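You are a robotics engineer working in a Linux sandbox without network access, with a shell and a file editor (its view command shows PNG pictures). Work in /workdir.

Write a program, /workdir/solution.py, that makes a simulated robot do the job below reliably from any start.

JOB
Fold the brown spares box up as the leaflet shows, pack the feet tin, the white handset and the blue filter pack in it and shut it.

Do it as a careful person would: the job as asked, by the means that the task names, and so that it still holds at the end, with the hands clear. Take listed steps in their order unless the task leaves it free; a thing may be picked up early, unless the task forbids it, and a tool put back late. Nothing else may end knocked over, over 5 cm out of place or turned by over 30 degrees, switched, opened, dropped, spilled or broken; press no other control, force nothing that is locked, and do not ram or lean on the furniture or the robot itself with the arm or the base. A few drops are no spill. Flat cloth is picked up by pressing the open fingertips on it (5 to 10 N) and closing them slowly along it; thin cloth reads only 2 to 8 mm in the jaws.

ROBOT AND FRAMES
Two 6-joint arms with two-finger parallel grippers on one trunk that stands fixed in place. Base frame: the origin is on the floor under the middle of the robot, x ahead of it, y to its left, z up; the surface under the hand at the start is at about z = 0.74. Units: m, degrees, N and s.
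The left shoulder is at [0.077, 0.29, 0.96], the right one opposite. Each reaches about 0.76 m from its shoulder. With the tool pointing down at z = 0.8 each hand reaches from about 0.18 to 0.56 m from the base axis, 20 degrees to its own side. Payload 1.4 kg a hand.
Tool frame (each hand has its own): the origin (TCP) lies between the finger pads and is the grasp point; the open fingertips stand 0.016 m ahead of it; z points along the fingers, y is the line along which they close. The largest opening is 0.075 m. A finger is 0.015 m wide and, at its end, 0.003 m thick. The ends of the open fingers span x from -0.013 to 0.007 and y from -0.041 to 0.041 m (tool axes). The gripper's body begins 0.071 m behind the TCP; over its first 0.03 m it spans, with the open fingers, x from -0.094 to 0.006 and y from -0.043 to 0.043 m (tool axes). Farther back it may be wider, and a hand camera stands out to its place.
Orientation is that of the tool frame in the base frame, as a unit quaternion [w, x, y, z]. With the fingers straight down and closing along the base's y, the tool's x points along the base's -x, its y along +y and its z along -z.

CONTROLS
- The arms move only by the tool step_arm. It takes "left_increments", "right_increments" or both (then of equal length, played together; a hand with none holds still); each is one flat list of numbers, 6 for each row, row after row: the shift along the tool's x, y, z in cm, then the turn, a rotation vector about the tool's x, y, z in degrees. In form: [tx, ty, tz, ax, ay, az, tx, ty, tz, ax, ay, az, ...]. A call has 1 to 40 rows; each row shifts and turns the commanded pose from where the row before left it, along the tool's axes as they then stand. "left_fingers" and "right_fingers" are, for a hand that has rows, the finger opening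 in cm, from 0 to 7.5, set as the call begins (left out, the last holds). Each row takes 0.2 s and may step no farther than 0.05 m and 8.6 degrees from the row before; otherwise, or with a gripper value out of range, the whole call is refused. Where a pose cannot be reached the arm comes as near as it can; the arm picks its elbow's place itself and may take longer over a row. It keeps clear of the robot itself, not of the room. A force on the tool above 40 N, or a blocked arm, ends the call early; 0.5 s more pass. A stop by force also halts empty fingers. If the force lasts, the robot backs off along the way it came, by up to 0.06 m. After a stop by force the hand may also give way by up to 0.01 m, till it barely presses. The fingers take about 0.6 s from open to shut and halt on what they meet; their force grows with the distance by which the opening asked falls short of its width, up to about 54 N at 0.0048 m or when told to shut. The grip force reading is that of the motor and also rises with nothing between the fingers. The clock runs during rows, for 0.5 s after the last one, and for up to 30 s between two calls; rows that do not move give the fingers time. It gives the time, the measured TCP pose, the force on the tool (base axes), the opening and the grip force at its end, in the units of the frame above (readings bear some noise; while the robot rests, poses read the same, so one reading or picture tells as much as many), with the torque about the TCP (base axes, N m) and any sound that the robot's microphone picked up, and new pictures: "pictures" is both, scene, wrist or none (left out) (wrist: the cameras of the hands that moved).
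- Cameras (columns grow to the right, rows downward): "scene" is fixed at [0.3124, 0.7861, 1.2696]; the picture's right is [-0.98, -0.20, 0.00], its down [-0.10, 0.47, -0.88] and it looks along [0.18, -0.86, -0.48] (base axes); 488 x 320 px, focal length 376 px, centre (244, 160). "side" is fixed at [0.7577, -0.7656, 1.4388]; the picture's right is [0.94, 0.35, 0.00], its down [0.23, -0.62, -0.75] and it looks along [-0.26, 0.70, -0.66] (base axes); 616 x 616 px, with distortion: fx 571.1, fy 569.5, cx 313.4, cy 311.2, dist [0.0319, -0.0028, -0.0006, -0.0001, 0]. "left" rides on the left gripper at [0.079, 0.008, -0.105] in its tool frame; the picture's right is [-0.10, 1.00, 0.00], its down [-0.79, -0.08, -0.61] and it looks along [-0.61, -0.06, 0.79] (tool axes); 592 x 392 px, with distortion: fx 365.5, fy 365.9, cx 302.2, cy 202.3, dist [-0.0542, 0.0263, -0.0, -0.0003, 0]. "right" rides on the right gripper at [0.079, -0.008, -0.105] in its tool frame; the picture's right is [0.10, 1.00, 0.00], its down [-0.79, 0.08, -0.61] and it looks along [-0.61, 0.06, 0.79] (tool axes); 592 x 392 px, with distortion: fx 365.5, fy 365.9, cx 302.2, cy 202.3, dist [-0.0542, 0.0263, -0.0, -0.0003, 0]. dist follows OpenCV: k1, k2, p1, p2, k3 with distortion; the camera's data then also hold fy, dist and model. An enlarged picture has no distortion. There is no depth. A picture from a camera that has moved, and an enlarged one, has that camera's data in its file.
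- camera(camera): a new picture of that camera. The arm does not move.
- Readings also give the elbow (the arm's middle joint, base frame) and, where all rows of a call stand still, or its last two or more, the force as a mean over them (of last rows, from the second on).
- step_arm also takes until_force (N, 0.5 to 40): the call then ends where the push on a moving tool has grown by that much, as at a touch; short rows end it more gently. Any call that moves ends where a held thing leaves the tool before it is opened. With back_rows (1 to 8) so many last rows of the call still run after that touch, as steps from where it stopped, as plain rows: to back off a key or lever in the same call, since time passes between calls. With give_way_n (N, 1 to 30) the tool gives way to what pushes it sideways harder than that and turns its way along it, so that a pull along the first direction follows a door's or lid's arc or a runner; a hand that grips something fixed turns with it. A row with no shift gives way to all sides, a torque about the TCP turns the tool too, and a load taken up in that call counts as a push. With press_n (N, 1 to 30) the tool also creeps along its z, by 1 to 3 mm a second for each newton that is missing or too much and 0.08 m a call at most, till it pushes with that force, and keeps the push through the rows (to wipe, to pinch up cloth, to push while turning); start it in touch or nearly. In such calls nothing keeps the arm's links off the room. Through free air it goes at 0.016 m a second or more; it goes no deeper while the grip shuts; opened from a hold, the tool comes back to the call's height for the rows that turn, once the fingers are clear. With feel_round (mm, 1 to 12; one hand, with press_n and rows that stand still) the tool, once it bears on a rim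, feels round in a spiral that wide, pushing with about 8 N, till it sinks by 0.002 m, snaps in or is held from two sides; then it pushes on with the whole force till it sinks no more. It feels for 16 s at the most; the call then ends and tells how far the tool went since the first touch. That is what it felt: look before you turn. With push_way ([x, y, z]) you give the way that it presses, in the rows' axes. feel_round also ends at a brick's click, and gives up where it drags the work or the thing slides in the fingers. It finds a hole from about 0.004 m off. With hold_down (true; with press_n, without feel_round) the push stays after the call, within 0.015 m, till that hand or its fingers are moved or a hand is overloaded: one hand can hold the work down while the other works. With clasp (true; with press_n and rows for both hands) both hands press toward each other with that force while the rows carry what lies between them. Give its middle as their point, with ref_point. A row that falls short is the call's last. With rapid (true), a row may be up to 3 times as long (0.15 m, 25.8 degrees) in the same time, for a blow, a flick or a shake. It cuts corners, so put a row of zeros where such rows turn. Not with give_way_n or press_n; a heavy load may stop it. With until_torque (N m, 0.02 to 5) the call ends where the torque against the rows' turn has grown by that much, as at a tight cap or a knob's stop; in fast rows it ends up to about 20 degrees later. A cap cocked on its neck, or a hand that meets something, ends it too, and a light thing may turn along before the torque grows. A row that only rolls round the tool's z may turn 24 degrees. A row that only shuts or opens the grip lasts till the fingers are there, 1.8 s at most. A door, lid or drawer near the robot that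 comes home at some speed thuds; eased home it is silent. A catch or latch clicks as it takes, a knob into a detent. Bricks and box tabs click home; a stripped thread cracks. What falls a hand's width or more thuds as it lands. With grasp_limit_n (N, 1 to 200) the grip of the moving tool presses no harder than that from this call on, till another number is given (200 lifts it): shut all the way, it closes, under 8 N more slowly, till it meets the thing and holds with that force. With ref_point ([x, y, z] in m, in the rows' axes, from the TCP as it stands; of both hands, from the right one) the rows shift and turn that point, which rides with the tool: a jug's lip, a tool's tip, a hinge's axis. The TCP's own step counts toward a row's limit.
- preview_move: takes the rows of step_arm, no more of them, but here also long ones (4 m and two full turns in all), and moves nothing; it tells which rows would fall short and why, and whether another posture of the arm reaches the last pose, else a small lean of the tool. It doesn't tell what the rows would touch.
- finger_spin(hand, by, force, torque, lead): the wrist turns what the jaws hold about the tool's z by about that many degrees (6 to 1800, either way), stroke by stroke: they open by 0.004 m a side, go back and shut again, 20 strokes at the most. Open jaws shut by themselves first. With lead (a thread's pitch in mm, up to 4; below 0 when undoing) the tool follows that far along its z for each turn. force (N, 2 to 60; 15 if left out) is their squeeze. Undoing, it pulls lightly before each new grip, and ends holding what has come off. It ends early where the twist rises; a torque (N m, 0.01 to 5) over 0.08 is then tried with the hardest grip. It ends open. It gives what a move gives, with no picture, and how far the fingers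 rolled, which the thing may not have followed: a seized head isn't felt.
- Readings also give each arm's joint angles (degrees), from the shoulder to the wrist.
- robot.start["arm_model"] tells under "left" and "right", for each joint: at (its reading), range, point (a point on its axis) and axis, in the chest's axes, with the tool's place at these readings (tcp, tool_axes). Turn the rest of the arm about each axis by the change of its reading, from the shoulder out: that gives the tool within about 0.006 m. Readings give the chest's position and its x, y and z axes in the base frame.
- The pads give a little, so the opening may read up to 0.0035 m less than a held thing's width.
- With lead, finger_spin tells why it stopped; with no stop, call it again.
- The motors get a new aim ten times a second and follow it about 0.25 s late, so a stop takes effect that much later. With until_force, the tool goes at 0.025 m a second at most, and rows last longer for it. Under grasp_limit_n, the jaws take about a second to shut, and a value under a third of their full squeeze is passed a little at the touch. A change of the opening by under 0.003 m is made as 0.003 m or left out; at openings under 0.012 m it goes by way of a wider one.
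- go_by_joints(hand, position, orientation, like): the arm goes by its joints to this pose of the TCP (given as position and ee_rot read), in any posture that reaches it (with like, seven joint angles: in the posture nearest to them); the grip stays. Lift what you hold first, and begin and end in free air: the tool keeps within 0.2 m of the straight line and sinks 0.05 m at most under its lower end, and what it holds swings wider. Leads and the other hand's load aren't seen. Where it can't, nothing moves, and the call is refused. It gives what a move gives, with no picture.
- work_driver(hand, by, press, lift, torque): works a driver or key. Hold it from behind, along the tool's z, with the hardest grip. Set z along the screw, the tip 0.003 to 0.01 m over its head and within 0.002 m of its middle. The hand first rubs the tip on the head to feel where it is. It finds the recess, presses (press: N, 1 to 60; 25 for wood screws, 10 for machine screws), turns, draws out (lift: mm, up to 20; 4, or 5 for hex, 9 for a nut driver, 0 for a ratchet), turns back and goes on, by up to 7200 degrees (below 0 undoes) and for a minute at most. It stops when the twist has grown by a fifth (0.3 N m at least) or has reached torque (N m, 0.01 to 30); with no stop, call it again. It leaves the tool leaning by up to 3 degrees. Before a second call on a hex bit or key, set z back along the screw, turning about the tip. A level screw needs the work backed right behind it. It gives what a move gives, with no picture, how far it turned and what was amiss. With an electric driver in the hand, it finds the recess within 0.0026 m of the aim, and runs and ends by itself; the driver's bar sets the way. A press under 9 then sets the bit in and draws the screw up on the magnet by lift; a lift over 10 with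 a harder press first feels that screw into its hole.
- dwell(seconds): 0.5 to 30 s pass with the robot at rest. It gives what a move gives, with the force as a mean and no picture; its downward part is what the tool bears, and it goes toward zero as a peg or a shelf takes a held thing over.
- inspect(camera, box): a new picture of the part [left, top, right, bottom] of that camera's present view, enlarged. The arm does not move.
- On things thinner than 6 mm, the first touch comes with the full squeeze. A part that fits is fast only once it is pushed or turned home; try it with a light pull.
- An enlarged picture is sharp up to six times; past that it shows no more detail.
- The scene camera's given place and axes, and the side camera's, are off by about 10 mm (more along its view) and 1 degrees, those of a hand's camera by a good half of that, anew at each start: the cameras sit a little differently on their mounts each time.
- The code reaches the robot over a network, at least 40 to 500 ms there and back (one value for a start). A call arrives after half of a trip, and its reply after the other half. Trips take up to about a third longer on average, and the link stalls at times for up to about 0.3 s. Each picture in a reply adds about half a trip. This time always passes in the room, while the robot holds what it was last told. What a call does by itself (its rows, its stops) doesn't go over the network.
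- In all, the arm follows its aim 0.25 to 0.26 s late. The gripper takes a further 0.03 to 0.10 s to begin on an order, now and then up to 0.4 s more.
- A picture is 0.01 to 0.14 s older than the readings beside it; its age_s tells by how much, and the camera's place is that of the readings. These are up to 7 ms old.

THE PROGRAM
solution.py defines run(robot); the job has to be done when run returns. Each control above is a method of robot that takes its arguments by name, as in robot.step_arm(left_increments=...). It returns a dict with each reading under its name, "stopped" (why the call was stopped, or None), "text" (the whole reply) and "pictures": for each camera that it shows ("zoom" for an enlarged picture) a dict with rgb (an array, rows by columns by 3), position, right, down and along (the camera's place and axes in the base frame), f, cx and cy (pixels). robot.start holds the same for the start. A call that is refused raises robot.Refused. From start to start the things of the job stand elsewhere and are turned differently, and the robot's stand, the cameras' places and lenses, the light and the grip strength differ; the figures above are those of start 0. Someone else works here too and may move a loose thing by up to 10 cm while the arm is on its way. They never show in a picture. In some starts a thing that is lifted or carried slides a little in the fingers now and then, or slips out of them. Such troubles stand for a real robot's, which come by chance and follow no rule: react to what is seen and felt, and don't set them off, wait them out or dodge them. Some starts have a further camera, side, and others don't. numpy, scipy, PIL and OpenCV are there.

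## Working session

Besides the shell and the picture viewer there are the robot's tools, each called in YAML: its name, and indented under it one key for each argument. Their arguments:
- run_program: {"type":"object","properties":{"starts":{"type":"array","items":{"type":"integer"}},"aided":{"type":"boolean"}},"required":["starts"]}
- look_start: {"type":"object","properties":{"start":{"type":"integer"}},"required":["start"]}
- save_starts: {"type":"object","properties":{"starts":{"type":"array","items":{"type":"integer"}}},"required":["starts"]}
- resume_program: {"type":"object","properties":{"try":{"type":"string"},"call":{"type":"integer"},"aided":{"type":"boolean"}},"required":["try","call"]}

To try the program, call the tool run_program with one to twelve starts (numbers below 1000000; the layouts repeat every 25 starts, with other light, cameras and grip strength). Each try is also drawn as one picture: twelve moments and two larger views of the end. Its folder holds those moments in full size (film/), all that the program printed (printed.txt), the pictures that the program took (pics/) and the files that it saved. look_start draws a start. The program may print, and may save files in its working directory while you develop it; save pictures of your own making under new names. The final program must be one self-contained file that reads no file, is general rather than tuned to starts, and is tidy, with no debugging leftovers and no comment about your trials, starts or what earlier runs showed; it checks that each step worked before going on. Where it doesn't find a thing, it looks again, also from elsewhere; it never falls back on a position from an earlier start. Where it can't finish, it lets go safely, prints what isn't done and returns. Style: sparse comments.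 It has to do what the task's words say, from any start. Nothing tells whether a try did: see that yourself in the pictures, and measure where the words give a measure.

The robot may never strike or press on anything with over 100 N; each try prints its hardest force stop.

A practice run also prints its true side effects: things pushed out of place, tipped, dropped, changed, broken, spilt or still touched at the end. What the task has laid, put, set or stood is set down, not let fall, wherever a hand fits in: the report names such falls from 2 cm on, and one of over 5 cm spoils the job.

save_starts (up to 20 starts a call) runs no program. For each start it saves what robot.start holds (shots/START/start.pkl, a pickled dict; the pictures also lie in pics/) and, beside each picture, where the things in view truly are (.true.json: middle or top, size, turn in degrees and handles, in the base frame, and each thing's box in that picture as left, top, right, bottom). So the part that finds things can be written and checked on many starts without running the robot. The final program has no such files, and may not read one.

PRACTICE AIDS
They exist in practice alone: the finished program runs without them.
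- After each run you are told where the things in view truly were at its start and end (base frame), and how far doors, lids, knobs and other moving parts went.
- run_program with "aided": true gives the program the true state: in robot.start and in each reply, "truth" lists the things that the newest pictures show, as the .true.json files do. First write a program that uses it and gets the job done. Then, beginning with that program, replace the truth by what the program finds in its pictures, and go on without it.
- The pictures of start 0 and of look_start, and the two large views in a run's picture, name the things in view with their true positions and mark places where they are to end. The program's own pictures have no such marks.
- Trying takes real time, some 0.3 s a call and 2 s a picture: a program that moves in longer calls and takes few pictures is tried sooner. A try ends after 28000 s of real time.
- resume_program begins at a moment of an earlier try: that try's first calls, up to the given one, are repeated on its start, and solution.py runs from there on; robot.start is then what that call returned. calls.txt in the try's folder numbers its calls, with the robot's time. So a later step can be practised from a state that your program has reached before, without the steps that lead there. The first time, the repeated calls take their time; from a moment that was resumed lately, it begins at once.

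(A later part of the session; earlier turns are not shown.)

```bash
cd /workdir; cat src/70_fold.py; cat src/75_order.py src/80_job.py src/90_run.py
```

```text
# ---------------------------------------------------------------- folding

class Folder(Mover):
    """The single moves that fold the box."""

    def crease_frame(self, name):
        """Axes on a crease that lies on the table: x out along its panel, y along the crease."""
        panel = PANELS[name]
        out = cross(UP, panel.axis)[:2]
        return self.box.frame.sub(*panel.hinge[:2], out, (0, 1) if out[0] else (-1, 0))

    def pinch(self, name, length, along, top, pitch=(-20, 0, 20, 10), inside=48, headings=(90, -90)):
        """One fingertip presses just inside a crease while the other lifts the panel by its edge."""
        arms, frame, angle = self.arms, self.crease_frame(name), self.box.angles[name]
        if name == "inner":
            frame, angle = frame.sub(-RIDGE / 2, 0, (1, 0), (0, 1)), angle + self.box.angles["ridge"]
        flat, steep = angle < 10, angle > 50
        edge = max(length * cosd(angle), 0) + CARD / 2 * sind(angle)
        inset, wide = min(69 - edge, 22 if flat else inside), min(edge + 31, 75) if flat else 75
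        overhang = frame.at(edge, along[1])[0] < self.table.edge - 0.006
        first = 2 if steep else -2 - flat * max(self.retries % 4, 3 * overhang)
        last, grip = 27 if flat or name == "inner" else 33, 17 + self.retries if flat else 12

        def stages(c):
            poses = [frame.pose(-back, c.y, z, c.heading, roll, c.pitch, width / 2, (0, 0, -press))
                     for back, z, roll, width, press in ((inset - 5, 80, first, wide, 0), (inset, 3, first, wide, 20),
                                                         (22, 3, 33, 55, 25), (inside, 3, 33, 15, 25))]
            return [{c.hand: (poses, 75)}]

        nearest = self.back_hand if PANELS[name].parent == "lid" else self.front_hand
        c = self.plan(stages, hand={nearest: 0, other(nearest): 1}, heading=dict.fromkeys(headings, 0),
                      y=along, pitch=pitch)
        hand = c.hand

        def pose(tip, roll, width, press=0.0, share=1.0):
            return frame.pose(*tip, c.heading, roll, c.pitch, width / 2, (0, 0, -press), share)

        def inner_tip():
            p, R = arms.pose(hand)
            closing = R[:, 1] * np.sign(R[:, 1] @ frame.axes[:, 0])
            return np.r_[frame.local(p - closing * arms.opening(hand) / 2000)[:2], floor + CARD]

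        def span(roll):
            rise = length * sind(angle) + back * sind(roll) - (back + edge) * sind(first)
            return back * cosd(roll) + np.sqrt(max(length ** 2 - rise ** 2, 0)) + CARD / 2 * sind(angle)

        floor = 6 * abs(sind(c.pitch))
        tip = vec(-inset, c.y, floor + 1)
        arms.travel({hand: pose(tip + (5, 0, 80), first, wide)}, fingers=wide, rest=0)
        self.go(hand, pose(tip + (5, 0, 10), first, wide))
        self.go(hand, pose(tip, first, wide), step=0.004)
        press = pose(tip, first, wide, 20, 0.1 if flat else 1.0 if steep else 0.7)[2]
        arms.bear(hand, press)
        tip = inner_tip()
        arms.bear(hand, press, pose(tip, first, edge - tip[0]), rest=2, fingers=edge - tip[0] - 9, grasp_limit_n=grip)
        for _ in range(3):
            if angle < 20 and arms.grip(hand) < 0.7 * grip:
                self.squeeze(hand, arms.opening(hand) - 6, grip)
        tip, back = inner_tip(), arms.opening(hand) - edge
        try:
            for rolls in np.array_split(np.linspace(first, last, 6)[1:], 1 if angle < 25 else 2):
                self.go(hand, *[pose(tip, roll, span(roll) - 3, 25) for roll in rolls], turn=8,
                        fingers=span(rolls[-1]) - 6, holding=True)
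            least = max(back * sind(top) / sind(top - last) + 4, 12)
            while angle >= 25 and arms.opening(hand) > least + 3:
                before = arms.opening(hand)
                width = max(before - 9, least)
                self.go(hand, pose(tip, last, width, 25), fingers=width, holding=True)
                if arms.opening(hand) > before - 3:
                    break
        except Hindered:
            tip = inner_tip()
        widths = np.linspace(arms.opening(hand), 75, 4)[1:]
        for roll, width, press in zip((0.65 * last, 0.3 * last, 0), widths, (17, 17, 8)):
            self.go(hand, pose(tip, roll, width, press), fingers=width, turn=8, rest=0)
        self.go(hand, pose(tip, 0, 75), pose(tip + 12 * UP, 0, 75), pose(tip + 80 * UP, 0, 75), rest=0)

    def push_side(self, k, depth=None):
        """Pushes a raised side inward; given a depth, right over and down to it, to set its crease."""
        frame, angle = self.crease_frame(("side", k)), self.box.angles["side", k]
        if depth:
            sweep = [(80, 1), (100, 3), (120, 4), (135, 5)]
            presses = [(142, 10), (146, 14), (148, 17), (152, 20), (154, 23), (157, 25), (160, 27), (160, 30)]
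        else:
            sweep, presses = [(75, 0), (90, 1)], []

        def pose(c, a, push=0.0):
            x, z = polar(38, a) + polar(3, a - 90) + (0, 2)
            fx, fz = polar(push, min(a + 100, 258))
            return frame.pose(x, c.y, z, c.heading, c.lean, c.pitch, push=(fx, 0, fz))

        def start(c, z):
            return frame.pose(WALL * cosd(angle) + 17, c.y, z, c.heading, c.lean, c.pitch)

        # Two fingertips on the lid keep the box from turning.
        c = self.plan_held(lambda c: ([start(c, 85), start(c, 22), pose(c, *(sweep + presses)[-1])], 0),
                           press=min(22 + 3 * self.retries, 28), spread={65: 0}, hold_heading={180: 0},
                           hold_y=(170, 185, 240, 3), hold_lean_y={0: 0}, hand={self.front_hand: 0},
                           heading={90: 0, -90: 0}, y=(-35, -20, 0, 2), lean=(-20, -15, 20, 8), pitch=(-10, 0, 20, 8))
        self.begin_held(c, start(c, 85), 0)
        self.go(c.hand, start(c, 22), rest=0)
        self.go(c.hand, *[pose(c, a, push) for a, push in sweep], step=0.006)
        for a, push in presses:
            self.go(c.hand, pose(c, a, push), rest=2)
            if frame.local(self.arms.pose(c.hand)[0])[2] < depth:
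                break
        self.go(c.hand, *[pose(c, a) for a, _ in (sweep + presses[:1])[::-1]], pose(c, 65),
                raised(pose(c, 65), 0.06), step=0.015, rest=0)

    def spread_sides(self):
        """Nudges both sides outward, so that the lid's wings will pass inside them."""
        frame = self.box.frame

        def poses(c):
            return [frame.pose(x, c.y, z, c.heading, c.lean_x, c.lean_y, push=(push, 0, 0))
                    for x, z, push in ((-55, 90, 0), (-55, 35, 0), (-86, 35, -1), (-55, 35, 0), (55, 35, 0),
                                       (86, 35, 1), (55, 35, 0), (55, 100, 0))]

        c = self.plan_held(lambda c: (poses(c), 0), hold_y=(160, 185, 230, 3), hand={self.front_hand: 0},
                           heading={90: 0, -90: 0}, y=(-20, 0, 15, 2), lean_x=(-15, 0, 15, 8), lean_y=(-10, 0, 20, 8))
        self.begin_held(c, poses(c)[0], 0)
        self.go(c.hand, *poses(c)[1:3], step=0.012, rest=2)
        self.go(c.hand, *poses(c)[3:6], step=0.015, rest=2)
        self.go(c.hand, *poses(c)[6:], rest=0)

    def sweep_ear(self, k, end, top):
        """Sweeps an ear round to an angle; from nearly flat against its side it springs back square."""
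        frame = self.box.frame.sub(k * HALF, end * EAR_HINGE, (-k, 0), (0, end))
        slant, angle = 40 * cosd(self.box.angles["side", k]), self.box.angles["ear", k, end]
        angle = angle if angle > 30 else min(angle, -18)
        radius = 36 if end == BACK else 42

        def pose(c, a, gap=0.0, push=0.0):
            heading, normal = c.heading + c.turn * a, polar(1, -a)
            finger = frame.local(finger_points(frame.pose(0, 0, 24, heading, c.lean_x, c.lean_y), 0))
            lead = (finger[finger[:, 2] < WALL + 1, :2] @ normal).max() + CARD / 2 + gap
            x, y = polar(radius, 90 - a) - lead * normal - (slant, 0)
            return frame.pose(x, y, 24, heading, c.lean_x, c.lean_y, push=(*(push * normal), 0))

        def work(c):
            return [raised(pose(c, angle, 9), 0.06), pose(c, angle, 9), pose(c, 90), pose(c, top)], 0

        hand = self.back_hand if end == BACK else self.front_hand
        ranges = dict(heading=(35, 70, 110, 4) if k == NEAR else (90, 150, 200, 3),
                      turn=(-0.75, 0, 0, 2), lean_x=(-30, 0, 25, 6), lean_y=(-35, -10, 15, 6))
        c = (self.plan_packed(work, **ranges) if self.tin.packed
             else self.plan_held(work, hold_y=(-45, -25 * end, 40, 2), hand={hand: 0}, **ranges))
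        self.begin_held(c, raised(pose(c, angle, 9), 0.06), 0)
        self.go(hand, pose(c, angle, 9), step=0.015, rest=0)
        self.go(hand, *[pose(c, a, push=0.9) for a in np.linspace(angle, top, 12)], step=0.012)
        self.go(hand, *[pose(c, a) for a in (150, 120, 95, 75) if a < top], raised(pose(c, 75), 0.07), rest=0)

    def plan_front(self, poses, opening):
        return self.plan_held(lambda c: (poses, opening), hold_y=(5, 30, 45, 2), hand={self.front_hand: 0})

    def crease_ridge(self):
        """Raises the front wall, then bends it at its top crease with the jaws right up to that."""
        frame, hand = self.crease_frame("front"), self.front_hand
        wall, ridge, inner = (self.box.angles[name] for name in ("front", "ridge", "inner"))

        def held(angle, lean, beyond, lift=0.0, seat=0.0):
            x, z = polar(WALL, angle) + polar(beyond, 90 + lean) + (0, CARD / 2)
            fx, fz = polar(lift, angle + 90) - polar(seat, 90 + lean)
            return frame.pose(x, -15, z, 90, lean, push=(fx, 0, fz))

        def at_edge(beyond):
            x, z = polar(WALL, wall) + polar(RIDGE, wall + ridge) + polar(beyond, wall + ridge + inner)
            return frame.pose(x, -15, max(z + 2, 15), 90, first)

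        def go(*poses, **options):
            self.go(hand, *poses, step=0.008, rest=2, **options)

        def overhang():
            return np.linalg.norm(frame.local(self.arms.pose(hand)[0])[::2] - (0, CARD / 2)) - WALL

        first = np.clip(wall + ridge + inner - 90, -50, 15)
        c = self.plan_front([at_edge(30), held(88, 15, 36), held(35, 12, 65), held(0, 18, 2)], 26)
        self.begin_held(c, raised(at_edge(60), 0.07), 24)
        self.go(hand, at_edge(60), step=0.015, rest=0)
        go(at_edge(30))
        self.squeeze(hand, 0, 15)
        if not 1.2 < self.arms.opening(hand) < 6:
            raise Hindered("the jaws missed the inner wall")
        go(*[held(a, max(lean, first), 36, 1.5)
             for a, lean in ((12, -48), (25, -40), (45, -22), (65, -2), (86, 13)) if a > wall], holding=True)
        go(held(65, -8, 36), held(42, -28, 36))
        beyond = 1.5
        for opening in (26, 14, 14):
            self.squeeze(hand, opening)
            go(held(42, -28, beyond))
            if overhang() > 2.3:
                beyond -= min(overhang() - 1, 4)
                go(held(42, -28, beyond))
            self.squeeze(hand, 0)
            go(*[held(42 - 40 * t, -28 + 46 * t, 2, seat=4) for t in (0.25, 0.5, 0.75, 1)])
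            if overhang() < 3.7 or beyond < -5:
                break
            beyond -= 2
            go(held(21, -5, 4), held(42, -28, 4))
        go(held(0, 18, 2, seat=7), fingers=7)
        self.squeeze(hand, 0)
        go(held(20, 16, 3), held(35, 12, 3))
        self.squeeze(hand, 30)
        self.go(hand, held(35, 12, 75), step=0.015, rest=0)

    def roll_front(self):
        """Stands the front wall up, rolls it over the ears and presses its tabs into their slots."""
        arms, frame, hand = self.arms, self.crease_frame("front"), self.front_hand

        def behind(angle, lean, width, push=0.0, height=36):
            x, z = polar(height, angle) + polar(CARD / 2, angle - 90) + (0, CARD / 2)
            fx, fz = polar(push, angle + 90)
            return frame.pose(x, -15, z, 90, lean, 0, -width / 2, (fx, 0, fz))

        def astride(angle, width, z, press=0.0):
            x = CARD / 2 + 1.5 * z * cosd(angle)
            return frame.pose(x, -15, z, 90, 0, 0, -width / 2, (0, 0, -press), -1)

        def on_ridge(z):
            return frame.pose(-5, -5, z, 130)

        def go(*poses, **options):
            self.go(hand, *poses, step=0.008, rest=2, **options)

        def outside(x, z):
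            return frame.pose(x, -15, z, 90, -50, 0, -37)

        c = self.plan_front([outside(65, 30), behind(83, -60, 75), astride(81, 45, 28), on_ridge(50)], 45)
        arms.heard = ""
        if self.box.angles["front"] < 78:
            self.begin_held(c, outside(65, 100), 75)
            self.go(hand, outside(65, 30), rest=0)
            go(outside(58, 4), behind(max(self.box.angles["front"] - 15, 6), -50, 75))
            go(behind(50, -53, 75, 1), behind(70, -57, 75, 2.5))
            bias = self.home_in(hand, behind(81, -60, 75, 3), 0.0)
            if frame.local(arms.pose(hand)[0])[2] - 37 * sind(60) > WALL - 2:
                raise Hindered("the finger rode over the wall")
            for lean, width, height in ((-60, 61, 36), (-60, 47, 36), (-40, 41, 30)):
                bias = self.home_in(hand, behind(80, lean, width, 3, height), bias, fingers=width, grasp_limit_n=20)
            go(behind(81, -20, 41, 1.5, 25), astride(81, 41, 26, 6))
            try:
                for angle, width, z in ((83, 33, 22), (86, 25, 20), (88, 16, 20)):
                    go(astride(angle, width, z, 8), fingers=width)
                    if arms.opening(hand) > 38:
                        break
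                else:
                    go(astride(90, 10, 12), fingers=0, grasp_limit_n=HARD)
            except Hindered:
                arms.bear(self.back_hand, c.hold[2])
        else:
            self.begin_held(c, astride(90, 10, 110), 50)
            self.go(hand, astride(90, 10, 14), step=0.015)
            self.squeeze(hand, 0)
        for tries in range(5):
            if tries:
                go(astride(90, 12, 15, -3), fingers=15)
                go(astride(90, 10, 15), fingers=0, grasp_limit_n=7)
            self.squeeze(hand, 0, 7)
            if not 6.5 < arms.opening(hand) < 12:
                raise Hindered("the wall has not rolled over")
            if arms.grip(hand) < 15 + 2 * tries:
                try:
                    go(astride(90, 10, 4, 16))
                except Hindered:
                    arms.bear(self.back_hand, c.hold[2])
                go(astride(90, 10, 6))
            if "click" in arms.heard:
                break
        self.squeeze(hand, 50)
        self.go(hand, astride(90, 10, 65), step=0.015, rest=0)
        self.go(hand, on_ridge(60), fingers=0, rest=2)
        self.go(hand, on_ridge(50), step=0.004)
        for force in (12, 21 if "click" in arms.heard else 26):
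            arms.bear(hand, -force * UP, rest=2)

    def plan_packed(self, work, avoid=None, press=16, **ranges):
        """Plans work on the lid while the other hand holds the box down by the tin in it."""
        x, y, z = self.box.frame.local(self.tin.frame().at(0, 0, self.tin.size[2] + CARD))
        return self.plan_held(work, avoid, press, z, hold_x=(x - 2, x + 4, x + 10, 1), hold_y=(y - 10, y - 4, y + 2, 1),
< truncated lines 282-364 >
...       arms.move({front: tuck, back: [backing(c, HALF + 3, 34, push) for push in (1.5, 4)]}, step=0.005)
        self.go(front, on_flap(166, 112, push=4), on_flap(170, 110, push=4), step=0.005)
        arms.move({front: [astride(-76, 54, 25), astride(-83, 53, 5)], back: [backing(c, HALF + 4, 34)]}, step=0.005)
        self.go(front, astride(-84, 49, 0, (0, -5)), step=0.005, rest=2)
        self.go(back, backing(c, HALF + 15, 34))


# ---------------------------------------------------------------- keeping the work in order

# What a hand passes over when it comes in low for the front wall's edge, in the box's axes.
FRONT_APPROACH = [(x, y, 0) for x in (-15, 15, 45) for y in (-228, -248)]


class Arranger(Folder):
    """Keeps the box where both hands reach it, with nothing in their way, and repeats steps."""

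    def attempt(self, what, step, *values):
        """Tries a step; if the arms fell short in it, the next plan leaves them more room."""
        try:
            step(*values)
            self.wariness = 0
        except Hindered as why:
            print(f"{what}: {why}")
            self.wariness = min(self.wariness + 10, 30) * ("out of reach" in str(why))
        self.clear()

    def loose_things(self):
        return [thing for thing in self.things if thing.place is not None and not (thing.packed or self.holds(thing))]

    def needed(self, places, creases):
        """For each place of the box, the points that it and the fingers at these creases take up."""
        shape = Shape(self.box.angles)
        local = shape.rim()[0][::4]
        if creases:
            points, outward, _ = shape.rim(carried_by(creases))
            local = np.r_[local, (points + 25 * outward)[points[:, 2] < 30][::4]]
        if "front" in creases and self.box.angles["front"] < 10:
            local = np.r_[local, FRONT_APPROACH]
        x, y = local[:, :2].T / 1000 * [[self.box.mirror], [1]]
        cos, sin = np.cos(places[:, 2:]), np.sin(places[:, 2:])
        return places[:, None, :2] + np.stack([x * sin + y * cos, y * sin - x * cos], -1)

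    def drawbacks(self, places, creases, spare=0.0):
        """How badly each place of the box suits the work at these creases; without any, the packing."""
        box, table = self.box, self.table
        x, y, askew = places[:, 0], box.mirror * places[:, 1], wrap(np.degrees(places[:, 2]) + 90 * box.mirror)
        points = self.needed(places, creases)
        cost = ((x - 0.4) / 0.025) ** 2 + ((y - (0.1 if creases else 0.07)) / 0.03) ** 2 + (askew / 3.5) ** 2
        shortfalls = [table.edge + 0.075 - x, 0.004 - table.at(table.off_cloth, points).min(1)]
        if creases and creases[0] in (("side", NEAR), ("wing", NEAR)) and box.angles[creases[0]] < 50:
            brink = self.crease_frame(creases[0]).at((WALL if "side" in creases[0] else WING) * cosd(box.angles[creases[0]]),
                                                     0 if "side" in creases[0] else 226)
            u, v, _ = box.frame.local(brink) / 1000
            inside = x + box.mirror * u * np.sin(places[:, 2]) + v * np.cos(places[:, 2]) - table.edge
            shortfalls += [max(0.38, table.edge + 0.096) - x, np.minimum(inside + 0.014, 0.026 - inside)]
        cost += ((np.maximum(np.array(shortfalls) + spare, 0) / 0.003) ** 2).sum(0)
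        for thing in self.loose_things():
            cost += 3 * (table.at(table.off(thing.outline()), points).min(1) < 0.008 + spare)
        return cost

    def free_blank(self):
        """Parts the blank from any cloth in short strokes; cloth that comes along is pulled off."""
        box, table, slid = self.box, self.table, False
        for tries in range(10):
            shape = Shape(box.angles)
            off_blank = table.off(*[box.frame.world(shape.rim([name])[0]) for name in PANELS])
            near, lying_on = (table.points[table.cloth & (off_blank < gap)] for gap in (0.012, 0.004))
            if len(near) < 5:
                return
            places = box.place + np.mgrid[-0.04:0.041:0.01, -0.02:0.021:0.01, -0.1:0.11:0.05].reshape(3, -1).T
            beside = table.points[(table.off_cloth < -0.005) & (off_blank > 0.014)]
            caught = slid or not tries and len(lying_on) >= 5 and box.place[0] < 0.4
            slid = not (caught and len(beside))
            if slid:
                self.attempt("sliding the box", self.slide, places[np.argmin(self.drawbacks(places, (), 0.03))])
            else:
                depths = table.at(off_blank, near)
                snag = near[depths < depths.min() + 0.012].mean(0)
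                spot = beside[np.argmin(np.linalg.norm(beside - snag, axis=1))] + 0.003 * UP
                self.attempt("pulling cloth off the box", self.tug, snag, spot)
            table.update(self.look() + self.views_of(nearer_hand(near.mean(0)), near.mean(0), 0.35), off_blank < 0.03)
        if len(lying_on) >= 5:
            raise Failed("getting the cloth off the box")

    def settle(self, creases=()):
        """Slides the box to a better place if need be, and takes the things out of its way."""
        box, table = self.box, self.table
        places = np.mgrid[0.33:0.47:0.004, 0.02:0.22:0.008, -96:-83:2].reshape(3, -1).T
        places *= (1, box.mirror, np.radians(box.mirror))
        for _ in range(10):
            best = places[np.argmin(self.drawbacks(places, creases, 0.003))]
            way = np.array([(*box.place[:2], wrap(box.place[2], 2 * np.pi)), best])
            staying = np.subtract(*self.drawbacks(way, creases)) < 4
            way = way[[0, 0]] if staying else way
            taken = [*self.needed(np.linspace(*way, 12), ()), self.needed(way, creases)[1]]
            off_way = table.off(*taken)
            in_way = [thing for thing in self.loose_things() if table.at(off_way, thing.outline()).min() < 0.005]
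            if in_way:
                thing = in_way[0]
                self.locate(thing)
                if table.at(off_way, thing.outline()).min() < 0.005:
                    self.attempt("making room", self.park, thing, taken + [self.needed(way, ["front", "back"])[1]])
                    self.look()
            elif staying:
                return
            else:
                self.attempt("sliding the box", self.slide, best)
                table.update(self.look(), off_way < 0.02)

    def room_round(self, thing, places, taken):
        """How far a thing would lie from everything else at each of these places."""
        table = self.table
        others = [t.outline() for t in self.things if t is not thing and t.place is not None]
        room = np.minimum.reduce([table.inland, table.off_cloth, table.off(*taken, *others)])
        return np.array([table.at(room, thing.outline(place)).min() for place in places])

    def places_near(self, thing, turns, taken):
        """Free places round a thing, those first that are near it, roomy and within easy reach."""
        moves = np.mgrid[-0.3:0.2:0.012, -0.24:0.25:0.012].reshape(2, -1).T
        places = np.array([(*(thing.place[:2] + move), turn) for move in moves for turn in turns])
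        way, reach = cdist([thing.place[:2], arm_base(nearer_hand(thing.place))[:2]], places[:, :2])
        room = self.room_round(thing, places, taken)
        cost = way + 4 * np.maximum(np.abs(reach - 0.36) - 0.11, 0) + 3 * np.maximum(0.042 - room, 0)
        order = np.argsort(cost, kind="stable")
        return places[order[((room > 0.02) & (way > 0.02))[order]]]

    def draw_clear(self, thing):
        """Draws a thing to a free place, if possible by a way that widens as it goes."""
        rim, shares = [self.box.rim()], vec(0.2, 0.4, 0.6, 0.8)
        places, now = self.places_near(thing, thing.place[2:], rim), self.room_round(thing, [thing.place], rim)[0]
        room = np.array([self.room_round(thing, thing.place + t * (places - thing.place), rim) for t in shares]).T
        for widening in (0.03, 0.0):
            free = (room > np.minimum(now - 0.004 + widening * shares, 0.02 * shares)).all(1)
            if free.any():
                return self.draw(thing, places[free][0])
        raise Hindered(f"there is no free way for the {thing.name}")

    def fetch(self, thing, place, into_box=False):
        """Carries a thing to a place; if it cannot be picked up where it lies, draws it clear instead."""
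        misses = sum(np.linalg.norm(thing.place[:2] - spot) < 0.008 for spot in thing.tried_at)
        thing.tried_at.append(thing.place[:2].copy())
        if misses % 4 < 3 or self.holds(thing):
            try:
                return self.carry(thing, place, into_box)
            except Cramped:
                if self.holds(thing):
                    raise
        self.draw_clear(thing)

    def park(self, thing, taken):
        places = self.places_near(thing, (thing.place[2], 0), taken)
        if not len(places):
            raise Hindered(f"there is no free place for the {thing.name}")
        self.fetch(thing, places[0])

    def repeat(self, what, step, done, creases, tries=4, will_do=None, hoped=None):
        """Does a step and looks, until it is done."""
        for self.retries in range(tries):
            if done():
                return
            self.settle(creases)
            self.attempt(what, step)
            self.look(creases, hoped)
        if not (will_do or done)():
            raise Failed(what)


# ---------------------------------------------------------------- the job

class Job(Arranger):
    def fold_sides(self):
        angles = self.box.angles

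        def lift(k):
            self.pinch(("side", k), WALL, (-40, 0, 40, 3), 135)

        def set_upright(k):
            if angles["side", k] < 68 and self.retries % 2:
                lift(k)
            else:
                self.push_side(k, max(20 - 2.5 * self.retries, 15))

        for k in (FAR, NEAR):
            self.repeat("raising a side", lambda: lift(k), lambda: angles["side", k] > 50, [("side", k)], 14)
        for k in (FAR, NEAR):
            self.repeat("setting a side upright", lambda: set_upright(k), lambda: angles["side", k] > 82,
                        carried_by([("side", k)]), 5, lambda: angles["side", k] > 70)

    def fold_ear(self, k, end):
        angles, ear = self.box.angles, ("ear", k, end)
        least, top = (87, 182) if end == BACK else (82, 172)
        self.repeat("turning an ear in", lambda: self.sweep_ear(k, end, top + 7 * (self.retries + (k == FAR))),
                    lambda: angles[ear] > least, [("side", k), ear], 4, lambda: angles[ear] > least - 8, (80, 90))

    def fold_ears(self):
        for end in (BACK, FRONT):
            for k in (NEAR, FAR):
                self.fold_ear(k, end)

    def fold_front(self):
        angles, wall = self.box.angles, ["front", "ridge", "inner"]

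        def turned():
            return sum(angles[name] for name in wall)

        def lift():
            self.pinch("inner", INNER + RIDGE / 2, (-13, -12, -11, 3), 75, (14, 15, 16, 1), 20, [90])

        def crease():
            if turned() < 30 and self.retries % 2:
                lift()
            else:
                self.crease_ridge()

        self.repeat("lifting the inner wall's edge", lift, lambda: turned() > max(23 - self.retries, 16), ["inner"], 12)
        for k in (NEAR, FAR):
            self.repeat("setting a side upright", lambda: self.push_side(k),
                        lambda: angles["side", k] > 84, [("side", k)], 1, lambda: True)
        self.repeat("creasing the front wall's top", crease, lambda: turned() > 70, wall[:2], 7, hoped=(22, 46))
        self.repeat("locking the front wall", self.roll_front, lambda: angles["front"] > 68 and "click" in self.arms.heard,
                    wall, 5, lambda: angles["front"] > 78, (90, 90, 90))
        locked = wall + [name for k in (NEAR, FAR) for name in (("side", k), ("ear", k, FRONT))]
        angles.update(dict.fromkeys(locked, 89.5))
        self.attempt("spreading the sides", self.spread_sides)
        self.look()

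    def crease_lid(self):
        angles = self.box.angles
        for k in (FAR, NEAR):
            wing = "wing", k
            self.repeat("folding a wing of the lid", lambda: self.pinch(wing, WING, (200, 226, 252, 3), 170),
                        lambda: angles[wing] > 84, [wing], 16, lambda: angles[wing] > 76)
        self.repeat("folding the lid's flap", lambda: self.pinch("flap", FLAP, (-20, 0, 20, 3), 95, inside=30),
                    lambda: angles["flap"] > 26, ["flap"], 10, lambda: angles["flap"] > 18)

    def square_back_ears(self):
        """Nudges the back ears in if they have come to stand in the back wall's way."""
        ears = [("ear", k, BACK) for k in (NEAR, FAR)]
        self.look(ears)
        for ear in ears:
            for top in (104, 110 if self.tin.packed else 182):
                if self.box.angles[ear] < 85:
                    self.attempt("turning an ear in", self.sweep_ear, ear[1], BACK, top)
                    self.look(ears)

    def pack(self, thing):
        def slot():
            frame = self.box.frame
            return np.r_[frame.at(*thing.slot[:2])[:2], bearing(frame.axes[:, 0]) + thing.slot[2]]

        for tries in range(13):
            if tries:
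                self.attempt(f"packing the {thing.name}", self.fetch, thing, slot(), True)
                self.look()
            self.locate(thing)
            astray = cdist(thing.outline(), thing.outline(slot())).min(1).max()
            thing.packed = self.holds(thing) and astray < 0.011 + 0.003 * tries
            if thing.packed:
                return
        raise Failed(f"packing the {thing.name}")

    def pack_all(self):
        self.square_back_ears()
        for thing in self.things:
            self.settle()
            self.pack(thing)

    def close(self):
        angles, lid = self.box.angles, ["back", "lid", "flap"]

        def raise_back_wall():
            self.square_back_ears()
            self.raise_lid()

        self.repeat("raising the back wall", raise_back_wall, lambda: angles["back"] > 15, lid, hoped=(25, 0, 52))
        self.repeat("shutting the lid", self.shut_lid, lambda: angles["back"] + angles["lid"] > 174, lid, hoped=(89, 91, 88))


def run(robot):
    job = Job(robot)
    steps = {"finding the box": job.survey, "freeing it": job.free_blank, "folding the sides up": job.fold_sides,
             "turning the ears in": job.fold_ears, "locking the front wall": job.fold_front,
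             "folding the lid's wings and flap": job.crease_lid, "packing": job.pack_all, "shutting the lid": job.close}
    try:
        for name in list(steps):
            steps[name]()
            del steps[name]
            print(f"Done: {name}.")
    except (Failed, Hindered, robot.Refused, ValueError) as why:
        job.clear()
        print(f"Gave up: {why}. Not done: {', '.join(steps)}.")
        return
    print("The box is folded, packed and shut.")
```

```bash
cd /workdir; cat src/*.py > solution.py; python3 -m py_compile solution.py && cp solution.py old/solution_070.py; awk 'length>125' solution.py | wc -l; grep -n "print(" solution.py; grep -n "open(\|pickle\|imwrite\|truth" solution.py; wc -l solution.py
```

```text
0
1161:            print(f"looking: {why}")
1922:            print(f"{what}: {why}")
2187:            print(f"Done: {name}.")
2190:        print(f"Gave up: {why}. Not done: {', '.join(steps)}.")
2192:    print("The box is folded, packed and shut.")
2192 solution.py
```

run_program:
  starts: [137,138,139,140,141,142,143,144,145,146,147,148]

```text
start 137: the program ran to its end; ended at 1813 s after 937 calls; force stops 0; side effects: none; picture: runs/070_start137/film.png
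truly, at the start (base frame, m): brown spares box middle [0.414, 0.143, 0.741], turned 173.0 degrees; feet tin middle [0.498, 0.509, 0.752], turned -17.0 degrees; brown spares box inside top [0.413, 0.141, 0.743], turned 173.0 degrees; white handset middle [0.34, 0.431, 0.748], turned 99.0 degrees; blue filter pack middle [0.656, -0.238, 0.75], turned 155.0 degrees; brown spares box right lid wing middle [0.29, -0.061, 0.741], turned to 0.0 degrees (shut 90.0, open 0.0); brown spares box right back ear middle [0.293, 0.047, 0.741], turned to 0.0 degrees (shut 90.0, open 0.0); brown spares box inner wall middle [0.432, 0.302, 0.741], turned to 0.0 degrees (shut 90.0, open 0.0); brown spares box wall top middle [0.429, 0.277, 0.741], turned to 0.0 degrees (shut 90.0, open 0.0); brown spares box right front ear middle [0.318, 0.266, 0.741], turned to -0.0 degrees (shut 90.0, open 0.0); brown spares box front wall middle [0.426, 0.251, 0.741], turned to -0.0 degrees (shut 90.0, open 0.0); brown spares box lid middle [0.389, -0.069, 0.741], turned to -0.0 degrees (shut 90.0, open 0.0); brown spares box back wall middle [0.401, 0.034, 0.741], turned to -0.0 degrees (shut 90.0, open 0.0); brown spares box right side middle [0.305, 0.155, 0.741], turned to 0.0 degrees (shut 90.0, open 0.0); brown spares box lid flap middle [0.378, -0.168, 0.741], turned to 0.0 degrees (shut 90.0, open 0.0); brown spares box left front ear middle [0.535, 0.242, 0.741], turned to -0.0 degrees (shut 90.0, open 0.0)
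truly, at the end (base frame, m): brown spares box middle [0.408, 0.146, 0.741], turned 177.0 degrees; feet tin middle [0.437, 0.167, 0.755], turned 177.0 degrees; brown spares box inside top [0.408, 0.144, 0.743], turned 177.0 degrees; white handset middle [0.406, 0.099, 0.751], turned 87.0 degrees; blue filter pack middle [0.364, 0.177, 0.753], turned 177.0 degrees; brown spares box wall top middle [0.413, 0.229, 0.787], turned to 88.0 degrees (shut 90.0, open 0.0); folded orange t-shirt middle [0.383, -0.309, 0.771], turned -90.0 degrees; brown spares box right front ear middle [0.355, 0.232, 0.764], turned to 89.6 degrees (shut 90.0, open 0.0); brown spares box front wall middle [0.413, 0.232, 0.764], turned to 89.3 degrees (shut 90.0, open 0.0); folded orange t-shirt middle [0.381, -0.306, 0.75], turned -92.0 degrees; brown spares box lid flap middle [0.412, 0.221, 0.769], turned to 86.7 degrees (shut 90.0, open 0.0); brown spares box inner wall middle [0.413, 0.225, 0.765], turned to 91.1 degrees (shut 90.0, open 0.0); brown spares box left front ear middle [0.471, 0.226, 0.764], turned to 89.6 degrees (shut 90.0, open 0.0); brown spares box lid middle [0.408, 0.138, 0.787], turned to 92.7 degrees (shut 90.0, open 0.0); brown spares box right lid wing middle [0.325, 0.146, 0.769], turned to 87.5 degrees (shut 90.0, open 0.0); brown spares box right side middle [0.322, 0.15, 0.764], turned to 89.1 degrees (shut 90.0, open 0.0)
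truly, parts that move: brown spares box right lid wing turns from 90 (shut) to 0 (open) degrees: 0 at the start, 0 to 158.4 on the way, 87.5 at the end; brown spares box right back ear turns from 90 (shut) to 0 (open) degrees: 0 at the start, -42.8 to 172 on the way, 89.3 at the end; brown spares box inner wall turns from 90 (shut) to 0 (open) degrees: 0 at the start, 0 to 110.5 on the way, 91.1 at the end; brown spares box wall top turns from 90 (shut) to 0 (open) degrees: 0 at the start, 0 to 97.6 on the way, 88 at the end; brown spares box right front ear turns from 90 (shut) to 0 (open) degrees: -0 at the start, -42.3 to 172 on the way, 89.6 at the end; brown spares box front wall turns from 90 (shut) to 0 (open) degrees: -0 at the start, -0.1 to 90.5 on the way, 89.3 at the end; brown spares box lid turns from 90 (shut) to 0 (open) degrees: -0 at the start, -0.4 to 92.7 on the way, 92.7 at the end; brown spares box back wall turns from 90 (shut) to 0 (open) degrees: -0 at the start, -0.1 to 90.6 on the way, 87.2 at the end
Done: finding the box.
Done: freeing it.
Done: folding the sides up.
Done: turning the ears in.
Done: locking the front wall.
Done: folding the lid's wings and flap.
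packing the feet tin: the feet tin is no longer between the fingers
Done: packing.
Done: shutting the lid.
The box is folded, packed and shut.

start 138: the program ran to its end; ended at 1734 s after 827 calls; force stops 0; side effects: none; picture: runs/070_start138/film.png
truly, at the start (base frame, m): brown spares box middle [0.434, 0.121, 0.741], turned 166.0 degrees; feet tin middle [0.375, 0.392, 0.752], turned 33.0 degrees; brown spares box inside top [0.433, 0.119, 0.743], turned 166.0 degrees; white handset middle [0.548, 0.425, 0.748], turned -33.0 degrees; blue filter pack middle [0.617, -0.232, 0.75], turned -34.0 degrees; brown spares box right lid wing middle [0.284, -0.064, 0.741], turned to 0.0 degrees (shut 90.0, open 0.0); brown spares box right front ear middle [0.356, 0.256, 0.741], turned to -0.0 degrees (shut 90.0, open 0.0); brown spares box right back ear middle [0.301, 0.043, 0.741], turned to 0.0 degrees (shut 90.0, open 0.0); brown spares box right side middle [0.328, 0.148, 0.741], turned to 0.0 degrees (shut 90.0, open 0.0); brown spares box lid middle [0.381, -0.086, 0.741], turned to -0.0 degrees (shut 90.0, open 0.0); brown spares box back wall middle [0.407, 0.015, 0.741], turned to -0.0 degrees (shut 90.0, open 0.0); brown spares box front wall middle [0.461, 0.227, 0.741], turned to -0.0 degrees (shut 90.0, open 0.0); brown spares box wall top middle [0.467, 0.252, 0.741], turned to 0.0 degrees (shut 90.0, open 0.0); brown spares box inner wall middle [0.474, 0.276, 0.741], turned to 0.0 degrees (shut 90.0, open 0.0); brown spares box lid flap middle [0.356, -0.182, 0.741], turned to 0.0 degrees (shut 90.0, open 0.0); brown spares box left lid wing middle [0.476, -0.113, 0.741], turned to 0.0 degrees (shut 90.0, open 0.0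)
truly, at the end (base frame, m): brown spares box middle [0.416, 0.113, 0.741], turned 178.0 degrees; feet tin middle [0.443, 0.133, 0.755], turned 21.0 degrees; brown spares box inside top [0.416, 0.112, 0.743], turned 178.0 degrees; white handset middle [0.408, 0.063, 0.751], turned -92.0 degrees; blue filter pack middle [0.372, 0.143, 0.753], turned -1.0 degrees; brown spares box wall top middle [0.419, 0.197, 0.787], turned to 87.8 degrees (shut 90.0, open 0.0); brown spares box right front ear middle [0.36, 0.198, 0.764], turned to 89.6 degrees (shut 90.0, open 0.0); brown spares box front wall middle [0.419, 0.2, 0.764], turned to 89.3 degrees (shut 90.0, open 0.0); folded orange t-shirt middle [0.433, -0.358, 0.771], turned -89.0 degrees; brown spares box lid flap middle [0.418, 0.188, 0.769], turned to 86.7 degrees (shut 90.0, open 0.0); brown spares box inner wall middle [0.418, 0.193, 0.765], turned to 91.3 degrees (shut 90.0, open 0.0); folded orange t-shirt middle [0.431, -0.355, 0.75], turned -91.0 degrees; brown spares box left front ear middle [0.477, 0.195, 0.764], turned to 89.6 degrees (shut 90.0, open 0.0); brown spares box lid middle [0.416, 0.106, 0.787], turned to 92.7 degrees (shut 90.0, open 0.0); brown spares box right lid wing middle [0.334, 0.111, 0.769], turned to 88.0 degrees (shut 90.0, open 0.0); brown spares box right side middle [0.33, 0.116, 0.764], turned to 89.1 degrees (shut 90.0, open 0.0)
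truly, parts that move: brown spares box right lid wing turns from 90 (shut) to 0 (open) degrees: 0 at the start, 0 to 164.6 on the way, 88 at the end; brown spares box right front ear turns from 90 (shut) to 0 (open) degrees: -0 at the start, -39.4 to 172 on the way, 89.6 at the end; brown spares box right back ear turns from 90 (shut) to 0 (open) degrees: 0 at the start, -39.8 to 170.1 on the way, 89.3 at the end; brown spares box right side turns from 90 (shut) to 0 (open) degrees: 0 at the start, 0 to 152.3 on the way, 89.1 at the end; brown spares box lid turns from 90 (shut) to 0 (open) degrees: -0 at the start, -0.6 to 92.7 on the way, 92.7 at the end; brown spares box back wall turns from 90 (shut) to 0 (open) degrees: -0 at the start, -0.1 to 90.6 on the way, 87.1 at the end; brown spares box front wall turns from 90 (shut) to 0 (open) degrees: -0 at the start, -0.1 to 90.5 on the way, 89.3 at the end; brown spares box wall top turns from 90 (shut) to 0 (open) degrees: 0 at the start, 0 to 98.2 on the way, 87.8 at the end
Done: finding the box.
Done: freeing it.
Done: folding the sides up.
Done: turning the ears in.
Done: locking the front wall.
Done: folding the lid's wings and flap.
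Done: packing.
Done: shutting the lid.
The box is folded, packed and shut.

start 139: the program ran to its end; ended at 1633 s after 808 calls; force stops 1, the hardest at 40 N; side effects: none; picture: runs/070_start139/film.png
truly, at the start (base frame, m): brown spares box middle [0.417, 0.161, 0.741], turned 177.0 degrees; feet tin middle [0.351, 0.437, 0.752], turned -13.0 degrees; brown spares box inside top [0.417, 0.159, 0.743], turned 177.0 degrees; white handset middle [0.591, 0.382, 0.748], turned -72.0 degrees; blue filter pack middle [0.663, -0.333, 0.75], turned 74.0 degrees; brown spares box right lid wing middle [0.305, -0.049, 0.741], turned to 0.0 degrees (shut 90.0, open 0.0); brown spares box right back ear middle [0.302, 0.059, 0.741], turned to 0.0 degrees (shut 90.0, open 0.0); brown spares box right front ear middle [0.315, 0.279, 0.741], turned to -0.0 degrees (shut 90.0, open 0.0); brown spares box lid middle [0.404, -0.052, 0.741], turned to -0.0 degrees (shut 90.0, open 0.0); brown spares box back wall middle [0.41, 0.052, 0.741], turned to -0.0 degrees (shut 90.0, open 0.0); brown spares box right side middle [0.308, 0.168, 0.741], turned to 0.0 degrees (shut 90.0, open 0.0); brown spares box wall top middle [0.425, 0.296, 0.741], turned to 0.0 degrees (shut 90.0, open 0.0); brown spares box front wall middle [0.423, 0.27, 0.741], turned to -0.0 degrees (shut 90.0, open 0.0); brown spares box inner wall middle [0.427, 0.321, 0.741], turned to 0.0 degrees (shut 90.0, open 0.0); brown spares box lid flap middle [0.398, -0.151, 0.741], turned to 0.0 degrees (shut 90.0, open 0.0); brown spares box left lid wing middle [0.503, -0.061, 0.741], turned to 0.0 degrees (shut 90.0, open 0.0)
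truly, at the end (base frame, m): brown spares box middle [0.412, 0.097, 0.741], turned -178.0 degrees; feet tin middle [0.441, 0.122, 0.755], turned -155.0 degrees; brown spares box inside top [0.412, 0.095, 0.743], turned -178.0 degrees; white handset middle [0.407, 0.05, 0.751], turned -89.0 degrees; blue filter pack middle [0.368, 0.125, 0.753], turned -177.0 degrees; brown spares box wall top middle [0.409, 0.181, 0.787], turned to 84.4 degrees (shut 90.0, open 0.0); brown spares box front wall middle [0.409, 0.184, 0.764], turned to 89.4 degrees (shut 90.0, open 0.0); brown spares box right front ear middle [0.351, 0.178, 0.764], turned to 89.6 degrees (shut 90.0, open 0.0); brown spares box lid flap middle [0.409, 0.172, 0.77], turned to 87.0 degrees (shut 90.0, open 0.0); brown spares box inner wall middle [0.409, 0.177, 0.765], turned to 94.8 degrees (shut 90.0, open 0.0); brown spares box left front ear middle [0.467, 0.183, 0.764], turned to 89.6 degrees (shut 90.0, open 0.0); folded orange t-shirt middle [0.433, -0.408, 0.771], turned -89.0 degrees; folded orange t-shirt middle [0.431, -0.405, 0.75], turned -91.0 degrees; brown spares box lid middle [0.412, 0.09, 0.787], turned to 92.3 degrees (shut 90.0, open 0.0); brown spares box right lid wing middle [0.33, 0.09, 0.77], turned to 87.7 degrees (shut 90.0, open 0.0); brown spares box right side middle [0.325, 0.094, 0.764], turned to 89.1 degrees (shut 90.0, open 0.0)
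truly, parts that move: brown spares box right lid wing turns from 90 (shut) to 0 (open) degrees: 0 at the start, 0 to 163.7 on the way, 87.7 at the end; brown spares box right back ear turns from 90 (shut) to 0 (open) degrees: 0 at the start, -43 to 172 on the way, 89.3 at the end; brown spares box right front ear turns from 90 (shut) to 0 (open) degrees: -0 at the start, -42.5 to 172 on the way, 89.6 at the end; brown spares box lid turns from 90 (shut) to 0 (open) degrees: -0 at the start, -0.4 to 92.3 on the way, 92.3 at the end; brown spares box back wall turns from 90 (shut) to 0 (open) degrees: -0 at the start, -0.2 to 90.6 on the way, 87.1 at the end; brown spares box right side turns from 90 (shut) to 0 (open) degrees: 0 at the start, 0 to 153.2 on the way, 89.1 at the end; brown spares box wall top turns from 90 (shut) to 0 (open) degrees: 0 at the start, 0 to 97.1 on the way, 84.4 at the end; brown spares box front wall turns from 90 (shut) to 0 (open) degrees: -0 at the start, -0.1 to 90.5 on the way, 89.4 at the end
Done: finding the box.
Done: freeing it.
raising a side: stopped in row 1 (left hand): the force on the tool passed its limit at 40 N (the readings are from after the stop); the commanded pose is now the measured one
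Done: folding the sides up.
Done: turning the ears in.
Done: locking the front wall.
Done: folding the lid's wings and flap.
Done: packing.
Done: shutting the lid.
The box is folded, packed and shut.

start 140: the program ran to its end; ended at 1937 s after 936 calls; force stops 0; side effects: none; picture: runs/070_start140/film.png
truly, at the start (base frame, m): brown spares box middle [0.435, -0.009, 0.741], turned 177.0 degrees; feet tin middle [0.398, 0.29, 0.752], turned 73.0 degrees; brown spares box inside top [0.434, -0.011, 0.743], turned 177.0 degrees; white handset middle [0.517, 0.375, 0.748], turned 100.0 degrees; blue filter pack middle [0.634, -0.351, 0.75], turned -37.0 degrees; brown spares box right back ear middle [0.32, -0.112, 0.741], turned to 0.0 degrees (shut 90.0, open 0.0); brown spares box right lid wing middle [0.324, -0.22, 0.741], turned to 0.0 degrees (shut 90.0, open 0.0); brown spares box right side middle [0.326, -0.003, 0.741], turned to 0.0 degrees (shut 90.0, open 0.0); brown spares box back wall middle [0.429, -0.118, 0.741], turned to -0.0 degrees (shut 90.0, open 0.0); brown spares box lid middle [0.424, -0.222, 0.741], turned to 0.0 degrees (shut 90.0, open 0.0); brown spares box right front ear middle [0.331, 0.108, 0.741], turned to -0.0 degrees (shut 90.0, open 0.0); brown spares box inner wall middle [0.443, 0.152, 0.741], turned to 0.0 degrees (shut 90.0, open 0.0); brown spares box wall top middle [0.441, 0.126, 0.741], turned to 0.0 degrees (shut 90.0, open 0.0); brown spares box front wall middle [0.44, 0.1, 0.741], turned to -0.0 degrees (shut 90.0, open 0.0); brown spares box left back ear middle [0.538, -0.123, 0.741], turned to 0.0 degrees (shut 90.0, open 0.0); brown spares box lid flap middle [0.419, -0.321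, 0.741], turned to 0.0 degrees (shut 90.0, open 0.0)
truly, at the end (base frame, m): brown spares box middle [0.398, 0.087, 0.741], turned 177.0 degrees; feet tin middle [0.426, 0.111, 0.755], turned -46.0 degrees; brown spares box inside top [0.398, 0.085, 0.743], turned 177.0 degrees; white handset middle [0.394, 0.041, 0.751], turned 87.0 degrees; blue filter pack middle [0.355, 0.117, 0.753], turned -1.0 degrees; brown spares box wall top middle [0.402, 0.17, 0.787], turned to 86.4 degrees (shut 90.0, open 0.0); brown spares box right front ear middle [0.344, 0.173, 0.764], turned to 89.6 degrees (shut 90.0, open 0.0); brown spares box front wall middle [0.402, 0.174, 0.764], turned to 89.3 degrees (shut 90.0, open 0.0); brown spares box lid flap middle [0.401, 0.162, 0.769], turned to 86.9 degrees (shut 90.0, open 0.0); brown spares box inner wall middle [0.402, 0.166, 0.765], turned to 92.7 degrees (shut 90.0, open 0.0); brown spares box left front ear middle [0.46, 0.168, 0.764], turned to 89.6 degrees (shut 90.0, open 0.0); brown spares box lid middle [0.398, 0.08, 0.787], turned to 92.5 degrees (shut 90.0, open 0.0); folded orange t-shirt middle [0.383, -0.458, 0.771], turned -89.0 degrees; brown spares box right lid wing middle [0.315, 0.086, 0.77], turned to 87.5 degrees (shut 90.0, open 0.0); brown spares box right side middle [0.311, 0.091, 0.764], turned to 89.1 degrees (shut 90.0, open 0.0); folded orange t-shirt middle [0.381, -0.455, 0.75], turned -91.0 degrees
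truly, parts that move: brown spares box right back ear turns from 90 (shut) to 0 (open) degrees: 0 at the start, -32.5 to 172 on the way, 89.3 at the end; brown spares box right lid wing turns from 90 (shut) to 0 (open) degrees: 0 at the start, 0 to 159.4 on the way, 87.5 at the end; brown spares box right side turns from 90 (shut) to 0 (open) degrees: 0 at the start, 0 to 150.1 on the way, 89.1 at the end; brown spares box back wall turns from 90 (shut) to 0 (open) degrees: -0 at the start, -0.1 to 90.6 on the way, 87.1 at the end; brown spares box lid turns from 90 (shut) to 0 (open) degrees: 0 at the start, -0.4 to 92.5 on the way, 92.5 at the end; brown spares box right front ear turns from 90 (shut) to 0 (open) degrees: -0 at the start, -32.1 to 172 on the way, 89.6 at the end; brown spares box inner wall turns from 90 (shut) to 0 (open) degrees: 0 at the start, -0.1 to 108.2 on the way, 92.7 at the end; brown spares box wall top turns from 90 (shut) to 0 (open) degrees: 0 at the start, 0 to 97.4 on the way, 86.4 at the end
Done: finding the box.
Done: freeing it.
Done: folding the sides up.
Done: turning the ears in.
Done: locking the front wall.
Done: folding the lid's wings and flap.
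Done: packing.
Done: shutting the lid.
The box is folded, packed and shut.

start 141: the program ran to its end; ended at 1996 s after 987 calls; force stops 1, the hardest at 40 N; side effects: none; picture: runs/070_start141/film.png
truly, at the start (base frame, m): brown spares box middle [0.479, 0.176, 0.741], turned -169.0 degrees; feet tin middle [0.449, 0.451, 0.752], turned 146.0 degrees; brown spares box inside top [0.479, 0.174, 0.743], turned -169.0 degrees; white handset middle [0.7, 0.175, 0.748], turned 42.0 degrees; blue filter pack middle [0.681, -0.163, 0.75], turned -136.0 degrees; brown spares box right front ear middle [0.351, 0.265, 0.741], turned to -0.0 degrees (shut 90.0, open 0.0); brown spares box wall top middle [0.453, 0.309, 0.741], turned to 0.0 degrees (shut 90.0, open 0.0); brown spares box inner wall middle [0.448, 0.334, 0.741], turned to 0.0 degrees (shut 90.0, open 0.0); brown spares box front wall middle [0.458, 0.283, 0.741], turned to -0.0 degrees (shut 90.0, open 0.0); brown spares box right side middle [0.372, 0.155, 0.741], turned to 0.0 degrees (shut 90.0, open 0.0); brown spares box right back ear middle [0.393, 0.049, 0.741], turned to 0.0 degrees (shut 90.0, open 0.0); brown spares box right lid wing middle [0.423, -0.055, 0.741], turned to 0.0 degrees (shut 90.0, open 0.0); brown spares box left front ear middle [0.565, 0.307, 0.741], turned to -0.0 degrees (shut 90.0, open 0.0); brown spares box left side middle [0.586, 0.197, 0.741], turned to 0.0 degrees (shut 90.0, open 0.0); brown spares box back wall middle [0.5, 0.069, 0.741], turned to -0.0 degrees (shut 90.0, open 0.0); brown spares box lid middle [0.52, -0.033, 0.741], turned to -0.0 degrees (shut 90.0, open 0.0)
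truly, at the end (base frame, m): brown spares box middle [0.403, 0.097, 0.741], turned 178.0 degrees; feet tin middle [0.429, 0.118, 0.755], turned 20.0 degrees; brown spares box inside top [0.403, 0.095, 0.743], turned 178.0 degrees; white handset middle [0.398, 0.053, 0.751], turned 87.0 degrees; blue filter pack middle [0.359, 0.127, 0.753], turned -1.0 degrees; brown spares box wall top middle [0.406, 0.18, 0.787], turned to 90.0 degrees (shut 90.0, open 0.0); brown spares box right front ear middle [0.348, 0.182, 0.764], turned to 89.6 degrees (shut 90.0, open 0.0); brown spares box front wall middle [0.406, 0.184, 0.764], turned to 89.3 degrees (shut 90.0, open 0.0); brown spares box lid flap middle [0.406, 0.172, 0.768], turned to 86.7 degrees (shut 90.0, open 0.0); brown spares box inner wall middle [0.406, 0.176, 0.764], turned to 89.1 degrees (shut 90.0, open 0.0); folded orange t-shirt middle [0.483, -0.358, 0.771], turned -89.0 degrees; brown spares box left front ear middle [0.464, 0.178, 0.764], turned to 89.6 degrees (shut 90.0, open 0.0); folded orange t-shirt middle [0.481, -0.355, 0.75], turned -91.0 degrees; brown spares box lid middle [0.403, 0.09, 0.787], turned to 92.8 degrees (shut 90.0, open 0.0); brown spares box right lid wing middle [0.32, 0.096, 0.769], turned to 87.5 degrees (shut 90.0, open 0.0); brown spares box right side middle [0.316, 0.1, 0.764], turned to 89.2 degrees (shut 90.0, open 0.0)
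truly, parts that move: brown spares box right front ear turns from 90 (shut) to 0 (open) degrees: -0 at the start, -65.5 to 172 on the way, 89.6 at the end; brown spares box wall top turns from 90 (shut) to 0 (open) degrees: 0 at the start, 0 to 98.2 on the way, 90 at the end; brown spares box inner wall turns from 90 (shut) to 0 (open) degrees: 0 at the start, -0.1 to 108.5 on the way, 89.1 at the end; brown spares box front wall turns from 90 (shut) to 0 (open) degrees: -0 at the start, -1.8 to 90.6 on the way, 89.3 at the end; brown spares box right side turns from 90 (shut) to 0 (open) degrees: 0 at the start, 0 to 160.3 on the way, 89.2 at the end; brown spares box right back ear turns from 90 (shut) to 0 (open) degrees: 0 at the start, -65.8 to 171.5 on the way, 89.3 at the end; brown spares box right lid wing turns from 90 (shut) to 0 (open) degrees: 0 at the start, 0 to 159.1 on the way, 87.5 at the end; brown spares box left front ear turns from 90 (shut) to 0 (open) degrees: -0 at the start, -21 to 165.9 on the way, 89.6 at the end
Done: finding the box.
Done: freeing it.
Done: folding the sides up.
Done: turning the ears in.
Done: locking the front wall.
Done: folding the lid's wings and flap.
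Done: packing.
Done: shutting the lid.
The box is folded, packed and shut.

start 142: the program ran to its end; ended at 1998 s after 866 calls; force stops 1, the hardest at 40 N; side effects: none; picture: runs/070_start142/film.png
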